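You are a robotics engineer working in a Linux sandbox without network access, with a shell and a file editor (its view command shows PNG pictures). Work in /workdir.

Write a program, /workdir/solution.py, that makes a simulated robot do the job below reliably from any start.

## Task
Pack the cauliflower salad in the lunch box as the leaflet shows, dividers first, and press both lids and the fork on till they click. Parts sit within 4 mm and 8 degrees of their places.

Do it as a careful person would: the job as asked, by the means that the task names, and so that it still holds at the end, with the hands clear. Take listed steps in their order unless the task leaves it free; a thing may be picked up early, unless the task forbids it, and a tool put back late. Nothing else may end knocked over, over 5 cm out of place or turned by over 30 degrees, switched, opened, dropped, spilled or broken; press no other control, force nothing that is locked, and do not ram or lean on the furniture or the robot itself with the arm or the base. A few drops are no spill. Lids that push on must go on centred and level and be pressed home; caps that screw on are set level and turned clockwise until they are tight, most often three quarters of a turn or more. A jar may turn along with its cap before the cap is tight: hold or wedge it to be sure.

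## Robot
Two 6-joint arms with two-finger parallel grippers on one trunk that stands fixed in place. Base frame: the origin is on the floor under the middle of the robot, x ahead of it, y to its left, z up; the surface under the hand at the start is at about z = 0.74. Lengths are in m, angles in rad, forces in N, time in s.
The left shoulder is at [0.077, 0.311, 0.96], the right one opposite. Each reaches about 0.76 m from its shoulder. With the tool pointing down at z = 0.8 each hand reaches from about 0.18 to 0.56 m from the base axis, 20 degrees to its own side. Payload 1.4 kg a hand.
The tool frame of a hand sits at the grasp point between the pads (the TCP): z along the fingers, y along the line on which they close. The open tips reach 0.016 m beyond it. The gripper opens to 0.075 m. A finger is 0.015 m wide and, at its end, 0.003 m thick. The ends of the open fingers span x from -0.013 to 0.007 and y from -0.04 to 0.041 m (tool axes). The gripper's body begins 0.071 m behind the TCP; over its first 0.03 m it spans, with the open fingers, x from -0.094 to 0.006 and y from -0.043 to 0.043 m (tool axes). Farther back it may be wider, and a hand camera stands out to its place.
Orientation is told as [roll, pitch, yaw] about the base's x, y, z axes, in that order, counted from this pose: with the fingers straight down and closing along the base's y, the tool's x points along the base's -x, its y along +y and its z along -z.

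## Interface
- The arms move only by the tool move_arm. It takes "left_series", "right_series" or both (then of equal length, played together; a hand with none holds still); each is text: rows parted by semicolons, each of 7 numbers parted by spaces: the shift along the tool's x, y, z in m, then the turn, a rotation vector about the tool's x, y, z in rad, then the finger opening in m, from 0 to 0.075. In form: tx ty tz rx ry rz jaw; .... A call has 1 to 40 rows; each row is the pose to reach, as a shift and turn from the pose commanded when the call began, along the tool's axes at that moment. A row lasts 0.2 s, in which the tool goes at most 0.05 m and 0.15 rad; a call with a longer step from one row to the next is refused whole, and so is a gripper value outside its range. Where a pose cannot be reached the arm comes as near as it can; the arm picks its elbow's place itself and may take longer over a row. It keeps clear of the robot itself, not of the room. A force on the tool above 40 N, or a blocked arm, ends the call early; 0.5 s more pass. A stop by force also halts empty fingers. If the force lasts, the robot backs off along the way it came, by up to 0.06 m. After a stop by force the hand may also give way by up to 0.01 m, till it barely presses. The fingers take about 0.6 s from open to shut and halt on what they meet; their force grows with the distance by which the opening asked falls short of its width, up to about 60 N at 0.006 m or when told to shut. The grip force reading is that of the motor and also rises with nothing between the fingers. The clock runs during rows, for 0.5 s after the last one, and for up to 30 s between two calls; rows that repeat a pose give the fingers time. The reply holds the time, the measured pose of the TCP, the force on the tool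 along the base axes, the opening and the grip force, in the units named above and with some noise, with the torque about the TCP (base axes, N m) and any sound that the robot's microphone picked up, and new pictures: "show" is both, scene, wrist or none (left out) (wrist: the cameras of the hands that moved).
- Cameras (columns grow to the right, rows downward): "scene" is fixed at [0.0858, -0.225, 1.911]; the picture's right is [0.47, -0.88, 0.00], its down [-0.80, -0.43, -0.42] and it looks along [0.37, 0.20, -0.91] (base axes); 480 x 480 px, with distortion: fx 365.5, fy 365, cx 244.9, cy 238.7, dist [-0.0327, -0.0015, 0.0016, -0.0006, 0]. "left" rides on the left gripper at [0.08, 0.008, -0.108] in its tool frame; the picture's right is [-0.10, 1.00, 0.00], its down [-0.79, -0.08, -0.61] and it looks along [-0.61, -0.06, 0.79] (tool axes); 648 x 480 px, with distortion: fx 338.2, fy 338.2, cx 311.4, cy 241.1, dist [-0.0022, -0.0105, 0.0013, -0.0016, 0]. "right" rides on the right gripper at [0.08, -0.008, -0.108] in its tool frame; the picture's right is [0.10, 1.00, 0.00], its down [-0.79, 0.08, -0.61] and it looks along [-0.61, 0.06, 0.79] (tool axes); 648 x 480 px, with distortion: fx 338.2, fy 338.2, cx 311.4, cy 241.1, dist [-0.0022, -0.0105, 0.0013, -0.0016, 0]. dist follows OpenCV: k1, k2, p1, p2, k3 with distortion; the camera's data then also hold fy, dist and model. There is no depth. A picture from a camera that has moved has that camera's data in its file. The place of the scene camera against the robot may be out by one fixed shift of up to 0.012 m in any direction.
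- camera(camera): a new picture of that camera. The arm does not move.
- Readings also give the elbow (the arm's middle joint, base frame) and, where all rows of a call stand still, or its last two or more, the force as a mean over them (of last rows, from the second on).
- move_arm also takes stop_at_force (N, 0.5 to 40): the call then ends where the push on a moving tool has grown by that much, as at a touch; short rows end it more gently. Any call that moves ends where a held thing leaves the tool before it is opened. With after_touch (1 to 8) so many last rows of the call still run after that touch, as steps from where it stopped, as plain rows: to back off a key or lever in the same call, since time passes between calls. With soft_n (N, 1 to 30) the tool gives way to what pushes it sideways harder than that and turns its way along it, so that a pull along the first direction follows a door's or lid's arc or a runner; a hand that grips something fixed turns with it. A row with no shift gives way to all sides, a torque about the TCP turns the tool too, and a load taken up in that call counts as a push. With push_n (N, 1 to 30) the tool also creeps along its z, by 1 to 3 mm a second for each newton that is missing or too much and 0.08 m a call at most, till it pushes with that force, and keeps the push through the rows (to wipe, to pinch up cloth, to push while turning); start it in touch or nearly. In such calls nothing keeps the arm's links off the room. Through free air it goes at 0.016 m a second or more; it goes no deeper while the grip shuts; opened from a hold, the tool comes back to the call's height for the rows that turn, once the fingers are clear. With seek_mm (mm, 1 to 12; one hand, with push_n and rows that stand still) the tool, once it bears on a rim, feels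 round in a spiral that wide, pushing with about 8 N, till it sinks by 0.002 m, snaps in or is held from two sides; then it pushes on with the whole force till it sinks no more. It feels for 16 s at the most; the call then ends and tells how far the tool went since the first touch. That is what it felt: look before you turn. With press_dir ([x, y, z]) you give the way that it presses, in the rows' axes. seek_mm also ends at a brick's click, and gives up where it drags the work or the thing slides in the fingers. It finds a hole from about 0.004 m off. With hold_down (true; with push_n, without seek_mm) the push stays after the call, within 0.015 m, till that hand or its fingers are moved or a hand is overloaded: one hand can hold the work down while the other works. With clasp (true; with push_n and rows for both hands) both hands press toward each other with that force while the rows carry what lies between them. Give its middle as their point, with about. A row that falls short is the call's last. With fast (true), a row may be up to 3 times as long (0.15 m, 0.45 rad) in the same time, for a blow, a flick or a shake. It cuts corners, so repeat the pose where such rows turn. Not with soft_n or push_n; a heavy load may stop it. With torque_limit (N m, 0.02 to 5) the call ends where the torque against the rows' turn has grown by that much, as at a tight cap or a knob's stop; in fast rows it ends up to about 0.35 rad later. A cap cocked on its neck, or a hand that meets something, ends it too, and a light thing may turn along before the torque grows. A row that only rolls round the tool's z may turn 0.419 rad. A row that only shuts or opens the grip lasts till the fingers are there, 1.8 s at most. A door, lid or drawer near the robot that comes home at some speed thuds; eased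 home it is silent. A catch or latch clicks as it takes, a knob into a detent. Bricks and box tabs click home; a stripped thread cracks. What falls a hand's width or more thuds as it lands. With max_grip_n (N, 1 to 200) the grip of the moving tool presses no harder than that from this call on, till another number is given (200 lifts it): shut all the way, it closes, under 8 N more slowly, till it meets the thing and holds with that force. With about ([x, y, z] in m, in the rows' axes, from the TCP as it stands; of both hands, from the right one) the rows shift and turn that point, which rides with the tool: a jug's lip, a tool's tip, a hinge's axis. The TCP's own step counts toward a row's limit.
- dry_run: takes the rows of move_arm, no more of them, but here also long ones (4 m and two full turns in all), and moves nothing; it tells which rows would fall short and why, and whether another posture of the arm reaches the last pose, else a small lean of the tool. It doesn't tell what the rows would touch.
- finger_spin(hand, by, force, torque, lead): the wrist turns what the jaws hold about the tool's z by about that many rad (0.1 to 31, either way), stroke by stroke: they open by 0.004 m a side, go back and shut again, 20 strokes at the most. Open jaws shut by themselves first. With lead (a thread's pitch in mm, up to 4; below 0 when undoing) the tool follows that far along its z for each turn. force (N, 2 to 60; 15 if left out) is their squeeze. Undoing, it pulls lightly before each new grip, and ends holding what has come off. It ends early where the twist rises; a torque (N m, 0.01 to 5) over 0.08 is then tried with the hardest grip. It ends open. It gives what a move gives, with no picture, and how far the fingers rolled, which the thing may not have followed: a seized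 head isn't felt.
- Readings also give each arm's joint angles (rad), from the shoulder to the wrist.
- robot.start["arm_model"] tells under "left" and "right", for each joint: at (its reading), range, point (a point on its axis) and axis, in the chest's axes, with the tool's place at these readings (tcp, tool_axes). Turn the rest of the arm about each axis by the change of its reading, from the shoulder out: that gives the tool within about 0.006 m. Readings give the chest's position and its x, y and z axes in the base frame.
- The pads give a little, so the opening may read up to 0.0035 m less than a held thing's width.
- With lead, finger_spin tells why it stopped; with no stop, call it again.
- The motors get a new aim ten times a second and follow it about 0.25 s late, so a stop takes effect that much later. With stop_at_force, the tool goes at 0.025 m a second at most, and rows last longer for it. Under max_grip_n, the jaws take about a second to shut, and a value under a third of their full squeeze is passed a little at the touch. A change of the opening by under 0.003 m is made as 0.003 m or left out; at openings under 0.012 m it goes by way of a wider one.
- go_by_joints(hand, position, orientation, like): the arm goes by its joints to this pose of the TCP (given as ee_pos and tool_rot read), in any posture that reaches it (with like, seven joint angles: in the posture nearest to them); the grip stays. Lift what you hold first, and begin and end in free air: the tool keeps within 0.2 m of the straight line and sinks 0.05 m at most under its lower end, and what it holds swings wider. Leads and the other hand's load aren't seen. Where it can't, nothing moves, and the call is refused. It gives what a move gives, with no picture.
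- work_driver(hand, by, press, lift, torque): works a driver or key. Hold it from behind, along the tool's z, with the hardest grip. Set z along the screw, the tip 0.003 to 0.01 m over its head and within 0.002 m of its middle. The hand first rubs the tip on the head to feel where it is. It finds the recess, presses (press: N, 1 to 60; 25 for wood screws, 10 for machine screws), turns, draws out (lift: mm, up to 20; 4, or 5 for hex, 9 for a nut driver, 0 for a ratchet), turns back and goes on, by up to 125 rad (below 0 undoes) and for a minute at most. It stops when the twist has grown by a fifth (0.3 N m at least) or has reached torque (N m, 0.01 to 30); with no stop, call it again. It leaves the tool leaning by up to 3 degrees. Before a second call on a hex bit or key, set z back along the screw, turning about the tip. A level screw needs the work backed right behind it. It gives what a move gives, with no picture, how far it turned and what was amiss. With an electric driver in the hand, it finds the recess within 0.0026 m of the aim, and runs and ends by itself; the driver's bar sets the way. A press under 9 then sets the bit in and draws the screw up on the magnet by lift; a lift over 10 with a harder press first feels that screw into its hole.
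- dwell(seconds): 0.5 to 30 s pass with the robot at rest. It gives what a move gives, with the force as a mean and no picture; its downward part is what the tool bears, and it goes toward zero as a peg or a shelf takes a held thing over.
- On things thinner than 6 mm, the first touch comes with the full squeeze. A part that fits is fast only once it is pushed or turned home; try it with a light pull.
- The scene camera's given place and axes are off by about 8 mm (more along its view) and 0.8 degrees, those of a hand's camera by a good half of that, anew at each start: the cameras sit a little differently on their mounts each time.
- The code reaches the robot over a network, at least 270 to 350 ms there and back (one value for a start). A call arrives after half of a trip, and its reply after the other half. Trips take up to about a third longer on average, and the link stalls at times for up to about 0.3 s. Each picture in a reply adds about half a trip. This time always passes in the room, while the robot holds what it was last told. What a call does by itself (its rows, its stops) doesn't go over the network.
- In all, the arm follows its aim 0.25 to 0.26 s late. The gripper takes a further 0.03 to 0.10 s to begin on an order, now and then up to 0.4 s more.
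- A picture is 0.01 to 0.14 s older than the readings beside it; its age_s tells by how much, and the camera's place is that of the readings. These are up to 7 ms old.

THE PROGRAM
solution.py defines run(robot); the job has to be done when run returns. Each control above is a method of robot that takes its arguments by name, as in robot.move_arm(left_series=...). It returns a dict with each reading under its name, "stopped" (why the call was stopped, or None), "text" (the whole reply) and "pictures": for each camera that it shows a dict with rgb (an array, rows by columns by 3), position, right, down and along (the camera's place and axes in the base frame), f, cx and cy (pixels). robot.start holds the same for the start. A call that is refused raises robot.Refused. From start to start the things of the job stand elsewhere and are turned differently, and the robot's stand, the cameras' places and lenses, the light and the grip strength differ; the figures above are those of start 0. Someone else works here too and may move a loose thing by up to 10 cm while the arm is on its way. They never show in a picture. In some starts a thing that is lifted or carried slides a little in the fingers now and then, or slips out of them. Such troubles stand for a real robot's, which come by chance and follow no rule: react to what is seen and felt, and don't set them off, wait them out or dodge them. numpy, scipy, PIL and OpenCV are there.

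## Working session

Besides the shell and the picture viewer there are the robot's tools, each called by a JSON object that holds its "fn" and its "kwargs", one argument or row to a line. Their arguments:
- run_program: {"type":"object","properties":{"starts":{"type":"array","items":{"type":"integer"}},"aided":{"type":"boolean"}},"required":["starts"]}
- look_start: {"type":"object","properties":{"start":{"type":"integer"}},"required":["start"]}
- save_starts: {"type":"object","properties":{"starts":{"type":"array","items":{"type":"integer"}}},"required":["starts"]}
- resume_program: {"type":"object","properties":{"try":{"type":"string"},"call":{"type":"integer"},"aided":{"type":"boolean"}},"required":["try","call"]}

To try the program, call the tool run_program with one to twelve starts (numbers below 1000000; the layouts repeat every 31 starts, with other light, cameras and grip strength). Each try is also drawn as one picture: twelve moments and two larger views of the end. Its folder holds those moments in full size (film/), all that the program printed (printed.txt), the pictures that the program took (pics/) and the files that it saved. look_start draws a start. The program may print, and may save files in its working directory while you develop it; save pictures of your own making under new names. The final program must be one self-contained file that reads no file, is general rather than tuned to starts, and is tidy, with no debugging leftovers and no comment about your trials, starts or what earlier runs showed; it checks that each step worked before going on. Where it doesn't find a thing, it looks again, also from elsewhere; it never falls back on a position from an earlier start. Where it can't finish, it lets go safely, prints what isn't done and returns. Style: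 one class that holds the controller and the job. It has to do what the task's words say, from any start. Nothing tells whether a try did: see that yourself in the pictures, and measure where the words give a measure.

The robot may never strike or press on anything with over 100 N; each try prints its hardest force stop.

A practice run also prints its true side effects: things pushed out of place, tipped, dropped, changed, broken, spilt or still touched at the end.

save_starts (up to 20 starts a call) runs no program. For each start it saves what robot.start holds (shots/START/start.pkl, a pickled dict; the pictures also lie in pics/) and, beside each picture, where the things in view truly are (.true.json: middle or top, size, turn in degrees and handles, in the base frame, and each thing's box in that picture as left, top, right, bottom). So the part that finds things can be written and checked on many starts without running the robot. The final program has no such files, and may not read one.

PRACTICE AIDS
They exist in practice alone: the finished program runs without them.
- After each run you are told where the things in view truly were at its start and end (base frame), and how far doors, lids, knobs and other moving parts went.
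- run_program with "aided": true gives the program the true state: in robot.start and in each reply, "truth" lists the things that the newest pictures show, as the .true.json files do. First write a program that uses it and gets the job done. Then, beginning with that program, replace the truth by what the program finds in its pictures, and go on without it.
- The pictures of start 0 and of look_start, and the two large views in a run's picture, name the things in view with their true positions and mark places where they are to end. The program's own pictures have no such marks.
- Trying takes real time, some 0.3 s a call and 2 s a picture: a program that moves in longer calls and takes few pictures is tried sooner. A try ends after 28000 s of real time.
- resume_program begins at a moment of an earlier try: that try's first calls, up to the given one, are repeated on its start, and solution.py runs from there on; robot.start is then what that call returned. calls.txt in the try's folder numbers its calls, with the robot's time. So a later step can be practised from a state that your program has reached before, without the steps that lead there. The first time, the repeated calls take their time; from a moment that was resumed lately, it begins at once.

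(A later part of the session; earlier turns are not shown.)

```bash
cd /workdir/dev; wc -l src/*.py job.py; cat src/a_base.py src/b_pics.py
```

```text
   291 src/a_base.py
   275 src/b_pics.py
   189 src/c_things.py
   373 src/d_ctrl.py
   180 src/e_find.py
   264 src/f_plan.py
   110 src/g_job.py
  1682 job.py
  3364 total
"""Packs the cauliflower salad into the lunch box as the leaflet shows.

The arms are soft and their readings are off, so the program first calibrates each arm and hand
camera on the lunch box. It then finds every part in the hand cameras' pictures, plans grips that
are clear of the surroundings, and checks each step by picture, by feel or by its click.

Lengths are in m and angles in rad. A pose is a 4 x 4 matrix; the origin of a thing is the middle
of its underside. The box's x axis points to its far wall, its y axis away from the cup rings.
"""
from types import SimpleNamespace as Record

import cv2
import numpy as np
from scipy.optimize import least_squares
from scipy.spatial.transform import Rotation

TABLE = 0.74
UP = np.array([0.0, 0.0, 1.0])
OPEN = 0.075
RELAY = 1.5         # the planner's cost of setting a thing down on its way
HOVER = 0.07        # from this far above a grip the hand takes its last look


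# ---------------------------------------------------------------------------------- geometry

def frame(rot=np.eye(3), pos=(0.0, 0.0, 0.0)):
    """Poses from rotations and positions, which may both be stacked."""
    shape = np.broadcast_shapes(np.shape(rot)[:-2], np.shape(pos)[:-1])
    pose = np.zeros(shape + (4, 4))
    pose[..., :3, :3], pose[..., :3, 3], pose[..., 3, 3] = rot, pos, 1.0
    return pose


def about(axis, angle):
    """Rotations about the x (0), y (1) or z (2) axis."""
    i, j = (axis + 1) % 3, (axis + 2) % 3
    rot = np.zeros(np.shape(angle) + (3, 3))
    rot[..., axis, axis] = 1.0
    rot[..., i, i] = rot[..., j, j] = np.cos(angle)
    rot[..., j, i], rot[..., i, j] = np.sin(angle), -np.sin(angle)
    return rot


def level(x, y, z, yaw=0.0):
    return frame(about(2, yaw), (x, y, z))


def shift(x=0.0, y=0.0, z=0.0):
    return frame(pos=(x, y, z))


def raised(pose, height):
    return shift(z=height) @ pose


def inverse(pose):
    return np.linalg.inv(pose)


def apply(pose, points):
    return points @ np.swapaxes(pose[..., :3, :3], -1, -2) + pose[..., None, :3, 3]


def moved(pose, step):
    """The pose shifted by step[:3] and turned about its own origin by the vector step[3:]."""
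    return frame(Rotation.from_rotvec(step[3:]).as_matrix() @ pose[:3, :3], pose[:3, 3] + step[:3])


def offset(pose, origin):
    """The step that takes origin to pose: the inverse of moved."""
    turn = Rotation.from_matrix(pose[..., :3, :3] @ np.swapaxes(origin[..., :3, :3], -1, -2))
    return np.concatenate([pose[..., :3, 3] - origin[..., :3, 3], turn.as_rotvec()], -1)


def length(vectors):
    return np.linalg.norm(vectors, axis=-1)


def unit(vectors):
    return vectors / (length(vectors)[..., None] + 1e-12)


def yaw_of(pose):
    return np.arctan2(pose[1, 0], pose[0, 0])


def tilt_of(pose):
    return np.arccos(np.clip(pose[2, 2], -1, 1))


def grid(*axes):
    """All combinations of the values, one to a row."""
    return np.stack(np.meshgrid(*axes, indexing="ij"), -1).reshape(-1, len(axes)).astype(float)


FINGERS_DOWN = np.diag([-1.0, 1.0, -1.0])


def attitude(heading, lean, roll=0.0):
    """Rotation of the tool; with a lean the fingers point forward along the heading."""
    return about(2, heading) @ about(1, -lean) @ about(0, roll) @ FINGERS_DOWN


def angles_of(tool):
    """Heading, lean and roll of a tool pose."""
    return Rotation.from_matrix(tool[:3, :3] @ FINGERS_DOWN).as_euler("ZYX") * (1, -1, 1)


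def line(start, end, step=0.02, turn=0.08):
    """Tool poses from start (left out) to end. A change of heading alone keeps a load level."""
    a, b = angles_of(start), angles_of(end)
    way = end[:3, 3] - start[:3, 3]
    count = int(1.25 * max(length(way) / step, length(b - a) / turn)) + 1
    speed = np.minimum(np.minimum(np.arange(count), np.arange(count)[::-1]) + 0.7, 1 + count / 6)
    share = np.cumsum(speed)[:, None] / speed.sum()
    return frame(attitude(*(a + share * (b - a)).T), start[:3, 3] + share * way)


def solid(pose, size, corner=0.0):
    """An obstacle on this pose: a block, or an upright cylinder if the corners have a radius."""
    half = np.array(size) / 2
    return Record(pose=pose @ shift(z=half[2]), half=half, corner=corner)


def carried(pose, blocks):
    """Solids that are given in the frame of a pose, in the base frame."""
    return [Record(pose=pose @ block.pose, half=block.half, corner=block.corner) for block in blocks]


def distance(points, block):
    """Signed distance of points from a solid."""
    gap = np.abs((points - block.pose[:3, 3]) @ block.pose[:3, :3]) - block.half
    x, y, z = gap[..., 0] + block.corner, gap[..., 1] + block.corner, gap[..., 2]
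    side = np.hypot(np.maximum(x, 0), np.maximum(y, 0)) + np.minimum(np.maximum(x, y), 0) - block.corner
    return np.hypot(np.maximum(side, 0), np.maximum(z, 0)) + np.minimum(np.maximum(side, z), 0)


def nearest(points, blocks, most):
    """The distance of points from the nearest of the solids, as far as it is less than most."""
    least = np.full(points.shape[:-1], float(most))
    low, high = points.reshape(-1, 3).min(0, initial=9), points.reshape(-1, 3).max(0, initial=-9)
    for block in blocks:
        middle, extent = block.pose[:3, 3], np.abs(block.pose[:3, :3]) @ block.half + most
        if (middle + extent > low).all() and (middle - extent < high).all():
            near = np.abs(points[..., 2] - middle[2]) < extent[2]
            near &= np.abs(points[..., 1] - middle[1]) < extent[1]
            near &= np.abs(points[..., 0] - middle[0]) < extent[0]
            least[near] = np.minimum(least[near], distance(points[near], block))
    return least


def blocked(eye, points, block):
    """Whether the solid lies on the line of sight to each point, and not merely right at the point."""
    start = (eye - block.pose[:3, 3]) @ block.pose[:3, :3]
    way = (points - eye) @ block.pose[:3, :3] + 1e-12
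    a, b = (-block.half - start) / way, (block.half - 0.001 * UP - start) / way
    enter, leave = np.minimum(a, b).max(-1), np.maximum(a, b).min(-1)
    if block.corner:
        pace = length(way[:, :2])
        closest = -(way[:, :2] @ start[:2]) / pace ** 2
        miss = length(start[:2] + closest[:, None] * way[:, :2])
        chord = np.sqrt(np.maximum(block.corner ** 2 - miss ** 2, 0)) / pace
        enter, leave = np.maximum(enter, closest - chord), np.minimum(leave, closest + chord)
    return (enter < leave) & (enter > 0) & (enter < 1 - 0.004 / length(way))


# ---------------------------------------------------------------------------------- the arm

SHOULDER = {"left": np.array([0.06, 0.3, 0.96]), "right": np.array([0.06, -0.3, 0.96])}
UPPER_ARM, FOREARM, WRIST = 0.264, np.array([0.245, 0.0, 0.06]), 0.074
TCP_IN_WRIST = np.array([0.1663, 0.0, -0.044])
TOOL_IN_WRIST = np.array([[0.0, 0.0, 1.0], [0.0, 1.0, 0.0], [-1.0, 0.0, 0.0]])
LINKS = ((2, (0, 0, 0)), (1, (0.02, 0, 0)), (1, (0, 0, UPPER_ARM)), (1, FOREARM), (2, (WRIST, 0, 0)), (0, (0, 0, 0)))
JOINT_LOW = np.array([-2.58, -1.535, -1.03, -1.535, -1.535, -2.059])
JOINT_HIGH = np.array([2.58, 2.059, 1.48, 1.535, 1.535, 2.059])
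MIDDLE = np.array([0.0, 0.24, 0.2, 1.13, 0.0, 0.0])
BACKLASH = np.radians([0.155, 0.07, 0.0, 0.08, 0.13, 0.08])
# How far a joint's command must lead it before it moves down (first row) or up.
FRICTION_LAG = np.array([[-9, -35, -19, -21, -18, -15], [9, 25, 13, 21, 18, 15]]) / 1000
JOINT_STIFFNESS = np.array([80.0, 80.0, 80.0, 10.0, 10.0, 10.0])


def chain(side, q):
    """Tool pose, points on the joints' axes and those axes, for (stacked) joint angles."""
    rot, pos, points, axes = np.eye(3), SHOULDER[side] + 0 * q[..., :3], [], []
    for joint, (axis, link) in enumerate(LINKS):
        pos = pos + rot @ np.array(link)
        rot = rot @ about(axis, q[..., joint])
        points.append(pos)
        axes.append(rot[..., axis])
    return frame(rot @ TOOL_IN_WRIST, pos + rot @ TCP_IN_WRIST), np.stack(points, -2), np.stack(axes, -2)


def forward(side, q):
    return chain(side, q)[0]


def jacobian(side, q, point=None):
    """Motion of a point that rides with the tool (the TCP if none is given) per joint."""
    tool, points, axes = chain(side, q)
    return np.vstack([np.cross(axes, (tool[:3, 3] if point is None else point) - points).T, axes.T])


def backward(side, tool):
    """Joint angles for (stacked) tool poses; NaN where the arm is too short."""
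    rot = tool[..., :3, :3] @ TOOL_IN_WRIST.T
    wrist = tool[..., :3, 3] - rot @ TCP_IN_WRIST - SHOULDER[side]
    swing = np.arctan2(wrist[..., 1], wrist[..., 0])
    rot = about(2, -swing) @ rot
    pitch = np.arctan2(-rot[..., 2, 0], rot[..., 0, 0])
    x = length(wrist[..., :2]) - 0.02 - WRIST * np.cos(pitch)
    z = wrist[..., 2] + WRIST * np.sin(pitch)
    fore = length(FOREARM)
    cosine = (x * x + z * z - UPPER_ARM ** 2 - fore ** 2) / (2 * UPPER_ARM * fore)
    bend = np.arccos(np.where(np.abs(cosine) < 1, cosine, np.nan))
    lift = np.arctan2(x, z) - np.arctan2(fore * np.sin(bend), UPPER_ARM + fore * np.cos(bend))
    elbow = bend - np.arctan2(FOREARM[0], FOREARM[2])
    return np.stack([swing, lift, elbow, pitch - lift - elbow, np.arcsin(np.clip(rot[..., 1, 0], -1, 1)),
                     np.arctan2(-rot[..., 1, 2], rot[..., 1, 1])], -1)


def read_joints(side, reply):
    """Joint angles from a reply, sharpened by the more finely told pose of the tool."""
    a, sign = reply[side + "_joint angles"], 1 if side == "right" else -1
    q = np.array([sign * a[0], a[1], a[3] - np.pi / 2, a[4], sign * (np.pi / 2 - a[5]), sign * a[6]])
    roll, pitch, yaw = reply[side + "_tool_rot"]
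    told = frame(attitude(yaw, -pitch, roll), reply[side + "_ee_pos"])
    weight = np.repeat([10.0, 1.7], 3)
    rows = np.vstack([jacobian(side, q) * weight[:, None], np.eye(6)])
    return q + np.linalg.lstsq(rows, np.r_[offset(told, forward(side, q)) * weight, np.zeros(6)], rcond=None)[0]


def joint_errors(errors, q):
    """True less read joint angles: zero offsets, and sag under the weight of the links."""
    fore = np.cos(q[..., 1] + q[..., 2] - 0.24)
    hand = np.cos(q[..., 1] + q[..., 2] + q[..., 3])
    load = np.zeros(np.shape(q))
    load[..., 3] = 1.35 * hand
    load[..., 2] = load[..., 3] + 5.1 * fore
    load[..., 1] = load[..., 2] + 8.2 * np.sin(q[..., 1])
    return errors[:6] + np.r_[0, errors[17:20], 0, 0] * load


def stand_error(side, errors):
    """The shift and tilt of the arm's foot, given that the TCP is read about right in a middle posture."""
    foot = shift(*SHOULDER[side])
    drift = forward(side, MIDDLE + joint_errors(errors, MIDDLE))[:3, 3] - forward(side, MIDDLE)[:3, 3]
    return moved(foot, np.r_[errors[6:9] - drift, errors[9:11], 0]) @ inverse(foot)


def true_tool(side, errors, q):
    return stand_error(side, errors) @ forward(side, q + joint_errors(errors, q))


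def true_mount(mount, errors):
    return moved(mount, errors[11:17])


# Errors of an arm: 6 joint zeros, shift (3) and tilt (2) of its foot, camera mount (6), sag (3).
USUAL_ERRORS = np.r_[np.zeros(17), 0.0008, 0.0, 0.009]
ERROR_SPREAD = np.r_[0.015, 0.015, 0.015, 0.04, 0.04, 0.06, [0.003] * 3, [0.01] * 2, [0.006] * 3, [0.008] * 3, 0.001, 0.001, 0.004]
FINGERTIP = np.array([0.0065, 0.0015, 0.015])       # the corner that the camera sees, from the pad


def wrist_motor(side, tools):
    """Points on the motor that stands out from the wrist, away from the robot, for (stacked) tool poses."""
    wrist = apply(tools, -TCP_IN_WRIST[None] @ TOOL_IN_WRIST)
    across = unit(np.cross(UP, wrist - SHOULDER[side]))
    axis = unit(np.cross(tools[..., None, :3, 2], across))
    along, around = grid([0.055, 0.091], np.arange(8) * np.pi / 4).T[..., None]
    return wrist + along * axis + 0.031 * (np.cos(around) * across + np.sin(around) * np.cross(axis, across))


def finger(jaw, z):
    """The four corners of a finger's cross-section at each z of the tool frame, in mm."""
    back = np.interp(-z, [-16, 7, 27, 37, 49], [-5, -26, -43, -58, -90])
    thick = np.interp(-z, [-16, 10, 19, 31, 50], [3, 7.5, 11, 16, 25])
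    return np.stack([np.c_[x, 500 * jaw + y, z] for x in (0 * z + 7, back) for y in (0 * z, thick)], 1)


def hand_points(jaw):
    """Points on the edges of the fingers, and on the gripper, wrist and camera, in the tool frame."""
    edges = finger(jaw, np.r_[np.arange(16, -50, -3.5), -56]).reshape(-1, 3)
    around = np.linspace(0, 2 * np.pi, 10, endpoint=False)
    rest = [grid([-94, 6], np.linspace(-1, 1, 9) * max(43, 500 * jaw + 15), [-56, -86]),
            grid(np.linspace(-80, -8, 6), [-43, 43], [-56, -86]),
            (80, 0, -108) + grid([-22, 0, 22], [-26, 0, 26], [-1, 25]) @ about(1, -0.66) * (1, 1, -1)]
    rest += [np.c_[-44 + r * np.cos(around), r * np.sin(around), 0 * around + h]
             for r, h in ((30, -125), (42, -170), (48, -240))]
    return np.vstack([edges, edges * (1, -1, 1)] + rest) / 1000


# ---------------------------------------------------------------------------------- pictures

def lens(view, points):
    """Pixels of points that are given in the camera's own frame."""
    x, y = np.moveaxis(points[..., :2] / np.maximum(points[..., 2:], 1e-3), -1, 0)
    k1, k2, p1, p2, k3 = view.dist
    r = np.minimum(x * x + y * y, 2.5)
    gain = 1 + r * (k1 + r * (k2 + r * k3))
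    bent = np.stack([x * gain + 2 * p1 * x * y + p2 * (r + 2 * x * x),
                     y * gain + 2 * p2 * x * y + p1 * (r + 2 * y * y)], -1)
    return bent * view.focal + view.centre


def project(view, points):
    return lens(view, (points - view.pose[:3, 3]) @ view.pose[:3, :3])


def rays(view, pixels):
    matrix = np.array([[view.focal[0], 0, view.centre[0]], [0, view.focal[1], view.centre[1]], [0, 0, 1]])
    flat = cv2.undistortPoints(np.array(pixels, float).reshape(-1, 1, 2), matrix, view.dist).reshape(-1, 2)
    return np.c_[flat, np.ones(len(flat))] @ view.pose[:3, :3].T


def on_height(view, pixels, z):
    """Where the pixels' lines of sight meet a level plane."""
    way = rays(view, pixels)
    return view.pose[:3, 3] + way * ((z - view.pose[2, 3]) / np.minimum(way[:, 2], -0.05))[:, None]


def in_view(view, point):
    """Whether the point is in the picture and not behind the gripper."""
    ahead = unit(point - view.pose[:3, 3]) @ view.pose[:3, 2] > 0.5
    return ahead and sample(view.gripper, project(view, point[None]), outside=1.0).item() < 0.5


def sample(image, pixels, outside=None):
    pixels = np.clip(pixels, -1e4, 1e4).astype(np.float32).reshape((len(pixels), -1, 2))
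    border = dict(borderMode=cv2.BORDER_REPLICATE) if outside is None else dict(borderValue=outside)
    return cv2.remap(image, pixels[..., 0], pixels[..., 1], cv2.INTER_LINEAR, **border)


def ramp(values, low, high):
    return np.clip((values - low) / (high - low), 0, 1).astype(np.float32)


def disc(radius):
    return cv2.getStructuringElement(cv2.MORPH_ELLIPSE, (2 * radius + 1, 2 * radius + 1))


def blobs(mask, least):
    """The pixels (column, row) of each connected patch of at least that area, the largest first."""
    count, labels, stats, _ = cv2.connectedComponentsWithStats(mask.astype(np.uint8))
    order = sorted(range(1, count), key=lambda i: -stats[i, cv2.CC_STAT_AREA])
    return [np.argwhere(labels == i)[:, ::-1] for i in order if stats[i, cv2.CC_STAT_AREA] >= least]


def band(values, a, b, c, d):
    return ramp(values, a, b) * ramp(values, d, c)


def colour(view, name):
    """How well each pixel matches a named colour, from 0 to 1."""
    if name not in view.colours:
        r, g, b = np.moveaxis(cv2.GaussianBlur(view.image, (0, 0), 0.7) + 6, -1, 0)
        view.colours[name] = COLOURS[name](np.log(r / g), np.log(b / g), g).astype(np.float16)
    return view.colours[name].astype(np.float32)


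# By the logarithms of red and of blue over green, and by brightness, in pictures that give the gripper this grey.
GRIPPER_GREY = 42.5
COLOURS = {
    "teal": lambda r, b, g: ramp(r - np.minimum(b + 0.1, 0), -0.13, -0.32),
    "not teal": lambda r, b, g: 1 - COLOURS["teal"](r, b, g),
    "white": lambda r, b, g: band(r, -0.45, -0.25, 0.08, 0.16) * ramp(b, -0.24, -0.14) * ramp(g, 55, 80),
    "cream": lambda r, b, g: band(r + 0.7 * b, -0.4, -0.22, -0.01, 0.03) * band(b, -0.26, -0.19, -0.05, -0.015)
                             * ramp(g, 50, 75),
    "pale green": lambda r, b, g: band(r, -0.33, -0.24, -0.03, 0.03) * band(b, -0.62, -0.52, -0.17, -0.09)
                                  * ramp(g, 65, 95),
    "stalk": lambda r, b, g: ramp(r + b, -0.11, -0.16) * band(b, -0.5, -0.4, -0.15, -0.11) * band(r, -0.3, -0.2, 0.12, 0.17),
    "dark green": lambda r, b, g: band(r - 0.3 * b, -0.42, -0.3, 0.3, 0.4) * ramp(r + b, -0.1, -0.22) * ramp(g, 85, 60),
    "cucumber": lambda r, b, g: np.maximum(COLOURS["pale green"](r, b, g), COLOURS["dark green"](r, b, g)),
    "pot": lambda r, b, g: np.maximum(COLOURS["pale green"](r, b, g), COLOURS["white"](r, b, g)),
    "green": lambda r, b, g: ramp(r, 0.0, -0.2) * ramp(b, -0.45, -0.62) * ramp(g, 25, 40),
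    "yellow": lambda r, b, g: band(r, -0.2, -0.05, 0.4, 0.48) * ramp(b, -0.45, -0.7),
    "orange": lambda r, b, g: ramp(r, 0.27, 0.4) * ramp(b + 3 * r, -0.1, 0.2),
}


def cleared(view):
    """The view with the contrast restored that the box's hazy lid takes away."""
    return Record(**{**vars(view), "image": np.clip(125 + 1.7 * (view.image - 125), 0, 255), "colours": {}, "ceiling": 255})


def gripper_mask(view, mount, jaw):
    """Where the fingers and the gripper's body cover the picture."""
    cuts = finger(jaw, np.array([16.0, 3, -10, -19, -31, -50, -70]))
    pieces = [np.vstack(pair) * (1, side, 1) for pair in zip(cuts, cuts[1:]) for side in (1, -1)]
    pieces.append(np.vstack([grid([-94, 6], [-20, 20], [-62]), grid([-94, 6], [-42, 42], [-70, -86])]))
    mask = np.zeros(view.image.shape[:2], np.uint8)
    for corners in pieces:
        pixels = lens(view, apply(inverse(mount), corners / 1000))
        cv2.fillConvexPoly(mask, cv2.convexHull(np.int32(np.rint(pixels))), 1)
    return mask


def grey_of(pixels):
    """The mean colour of the gripper's pixels, without glints and stray background."""
    light = pixels.sum(1)
    return pixels[light < 1.5 * np.median(light)].mean(0)


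def fingertip_pixels(views):
    """The two fingertips: what stays dark while the background changes from picture to picture."""
    light = np.max([view.image.max(2) for view in views], 0).astype(np.float32)
    soft = cv2.GaussianBlur(light, (0, 0), 1)
    dark = soft < np.median(soft[440:, 250:400]) + 45
    pixels = blobs(cv2.morphologyEx(dark.astype(np.uint8), cv2.MORPH_OPEN, disc(2)), 1)[0]
    tips = []
    for half in (pixels[pixels[:, 0] < 310], pixels[pixels[:, 0] >= 310]):
        u, v = np.rint(half[half[:, 1] <= half[:, 1].min() + 1].mean(0)).astype(int)
        patch = cv2.resize(light[v - 9:v + 12, u - 12:u + 13], None, fx=8, fy=8, interpolation=cv2.INTER_CUBIC)
        rows, columns = np.nonzero(patch < (np.median(patch[:32]) + patch[120:].min()) / 2)
        top = np.sort(rows)[20]
        tips.append((np.array([columns[rows < top + 16].mean(), top]) + 0.5) / 8 - 0.5 + (u - 12, v - 9))
    return np.array(tips)


def find_edges(view, name, pixels, normals, width):
    """The best edge along each outward normal: how far off it is, its merit, and whether the place
    is in view and not lost in glare. An edge counts most where the named colour ends at it."""
    steps = np.arange(-width - 4, width + 4.01, 0.5)
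    strip = pixels[:, None] + steps[:, None] * normals[:, None]
    hidden = cv2.dilate(sample(view.gripper, strip, outside=1.0), np.ones((1, 11), np.uint8)) > 0
    kernel = np.float32([[1, 1, 1, 1, 1, 0, -1, -1, -1, -1, -1]]) / 5
    across = sample(view.image, strip)
    middle = len(steps) // 2
    shown = ~hidden[:, middle] & (across[:, middle - 4:middle + 5].min((1, 2)) < 0.96 * view.ceiling)
    change = cv2.filter2D(np.log(across + 25), -1, kernel)
    contrast = np.hypot(change.mean(2), 2.5 * np.ptp(change, axis=2))
    fall = cv2.filter2D(sample(colour(view, name), strip), -1, kernel)
    merit = ramp(contrast, 0.05, 0.2) * (0.4 + 0.6 * np.minimum(1.25 * fall, 1))
    merit[hidden] = merit[:, :8] = merit[:, -8:] = 0
    rank = merit * (1 - 0.3 * np.abs(steps) / steps[-1]) * (1 + 0.3 * np.sqrt(contrast))
    best, each = np.clip(rank.argmax(1), 8, len(steps) - 9), np.arange(len(pixels))
    across = across[each[:, None], best[:, None] + np.arange(-5, 6)]
    outer = across[:, -2:].mean(1, keepdims=True)
    jump = across[:, :2].mean(1, keepdims=True) - outer
    cover = np.clip(((across - outer) * jump).sum(-1) / ((jump ** 2).sum(-1) + 1e-6), 0, 1)
    return steps[best] + (cover.sum(1) - 5.5) / 2, merit[each, best], shown


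def outline(view, corners, spacing):
    """Evenly spaced points on the outline of a convex body, with the outward normals in the picture."""
    eye = view.pose[:3, 3]
    shadow = (corners[:, :2] - eye[:2]) / np.maximum(eye[2] - corners[:, 2:], 0.005)
    hull = corners[cv2.convexHull(np.float32(shadow), returnPoints=False).ravel()]
    sides = np.roll(hull, -1, 0) - hull
    run = np.r_[0, np.cumsum(length(sides))]
    along = np.arange(spacing / 2, run[-1], spacing)
    index = np.searchsorted(run, along) - 1
    points = hull[index] + unit(sides[index]) * (along - run[index])[:, None]
    tangent = unit(project(view, points + 1e-4 * unit(sides[index])) - project(view, points))
    return points, np.c_[-tangent[:, 1], tangent[:, 0]]


def part(corners, name, spacing=0.002, above=-1.0, weight=1.0, behind=(), rough=0.0):
    """A convex piece of a thing, its colour and how rough its outline is. That counts from a height
    on, and where it is not behind the solids that stand for other pieces."""
    return Record(corners=corners, colour=name, spacing=spacing, above=above, weight=weight, behind=behind, rough=rough)


def edge_marks(view, pose, piece, width, screens):
    """Points of a part's outline with the edges that the picture shows near them."""
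    points, normals = outline(view, apply(pose, piece.corners), piece.spacing)
    own, pixels, eye = apply(inverse(pose), points), project(view, points), view.pose[:3, 3]
    scale = max(width / 6, 0.5, piece.rough * view.focal[0] / length(pose[:3, 3] - eye))
    gaps, merit, shown = find_edges(view, piece.colour, pixels, normals, max(width, int(3 * scale)))
    wanted = own[:, 2] > piece.above
    free = wanted & ((points - eye) @ view.pose[:3, 2] > 0.03)
    for block in list(screens) + carried(pose, piece.behind):
        free &= ~blocked(eye, points, block)
    good = free & (merit > 0.25)
    return Record(view=view, own=own[good], normals=normals[good], edges=(pixels + gaps[:, None] * normals)[good],
                  merit=merit[good], weight=piece.weight, scale=np.full(good.sum(), scale),
                  wanted=wanted.sum(), visible=(free & (shown | good)).sum())


def fit(views, guess, parts, spread, widths, screens=(), axes=np.eye(3)):
    """Moves a pose till the outlines of its parts lie on the edges in the pictures.

    spread is the uncertainty of the guess along and about the axes, widths are the search widths in
    pixels, and screens are solids that may hide the thing. Also tells how much of the outline was
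    in view, as a part (seen) and in points (visible), and the share of that which was matched.
    """
    root = np.kron(np.eye(2), axes) / spread
    pose, prior = guess, root @ root.T
    for width in widths:
        marks = [edge_marks(view, pose, piece, width, screens) for view in views for piece in parts]
        visible = sum(mark.visible for mark in marks)
        seen = visible / max(sum(mark.wanted for mark in marks), 1)
        if sum(len(mark.own) for mark in marks) < 6:
            return Record(pose=guess, information=prior, share=0.0, seen=seen, visible=visible)
        merit = np.concatenate([mark.merit for mark in marks])
        trust = np.concatenate([mark.merit * mark.weight for mark in marks]) ** 2
        scale, firm = np.concatenate([mark.scale for mark in marks]), prior * (10 if width > 10 else 1)
        for _ in range(4):
            misses, rows = [], []
            for mark in marks:
                points = apply(pose, mark.own)
                along = (project(mark.view, points + np.eye(4, 3)[:, None] * 1e-5) - mark.edges) * mark.normals
                slope = (along[:3] - along[3]).sum(-1).T / 1e-5
                misses.append(along[3].sum(-1))
                rows.append(np.c_[slope, np.cross(points - pose[:3, 3], slope)])
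            misses, rows = np.concatenate(misses), np.vstack(rows)
            weights = trust / (scale ** 2 + misses ** 2)
            information = rows.T @ (rows * weights[:, None]) + firm
            pose = moved(pose, -np.linalg.solve(information, rows.T @ (weights * misses) + firm @ offset(pose, guess)))
    share = merit[np.abs(misses) < 2.5 * scale].sum() / visible
    return Record(pose=pose, information=information, share=share, seen=seen, visible=visible)


def spot(points, name, poor=0.1, good=0.5, behind=()):
    """Points within a thing, the colour that they show, and what share of it is poor or good."""
    return Record(points=points, colour=name, poor=poor, good=good, behind=behind)


def filling(views, pose, area, screens):
    """How well the pictures show the colour of a spot, from 0 to 1."""
    points = apply(pose, area.points)
    count = len(points) / 8
    total = count * (0.25 * area.poor + 0.75 * area.good)
    for view in views:
        pixels = project(view, points)
        free = sample(view.gripper, pixels, outside=1.0).ravel() < 0.5
        for block in list(screens) + carried(pose, area.behind):
            free &= ~blocked(view.pose[:3, 3], points, block)
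        total, count = total + sample(colour(view, area.colour), pixels).ravel()[free].sum(), count + free.sum()
    return float(ramp(total / count, area.poor, area.good))


def evidence(views, name, xs, ys, height):
    """A map of a level plane: how well the views agree that each cell has this colour."""
    cells, total, weights = grid(xs, ys, [TABLE + height]), 0, 0
    for view in views:
        way = cells - view.pose[:3, 3]
        pixels = project(view, cells).reshape(len(xs), len(ys), 2)
        weight = ((unit(way) @ view.pose[:3, 2] > 0.5) / np.maximum(length(way), 0.25) ** 3).reshape(pixels.shape[:2])
        weight *= 1 - sample(view.gripper, pixels, outside=1.0)
        total, weights = total + weight * sample(colour(view, name), pixels), weights + weight
    return np.float32(total / (weights + 2))


def patches(views, face, low, high, count):
    """The poses, within these bounds, at which a coloured face stands out most from its surround."""
    cell = 0.002
    rim = int(max(face.size) / 2 / cell) + 12
    steps = np.arange(-rim, rim + 1) * cell
    xs, ys = (np.arange(a + steps[0], b + steps[-1], cell) for a, b in zip(low, high))
    seen = evidence(views, face.colour, xs, ys, face.height)
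    xs, ys, scores = xs[rim:-rim], ys[rim:-rim], []
    yaws = np.arange(0, np.pi, 0.05) if face.size[0] != face.size[1] else [0.0]
    for yaw in yaws:
        shape = solid(level(0, 0, -0.5, yaw), (*face.size, 1), face.corner)
        gap = distance(grid(steps, steps, [0]), shape).reshape(len(steps), -1)
        inside, around = gap < 0, (gap > 0.012) & (gap < 0.022)
        kernel = np.float32(inside / inside.sum() - 0.8 * around / around.sum())
        scores.append(cv2.filter2D(seen, -1, kernel)[rim:-rim, rim:-rim])
    score, turn, poses = np.max(scores, 0), np.argmax(scores, 0), []
    while len(poses) < count and score.max() > 0.2:
        i, j = np.unravel_index(score.argmax(), score.shape)
        poses.append(level(xs[i], ys[j], TABLE, yaws[turn[i, j]]))
        shape = solid(raised(poses[-1], -0.5), (*face.size, 1), face.corner)
        score[distance(grid(xs, ys, [TABLE]), shape).reshape(score.shape) < 0.016] = 0
    return poses
```

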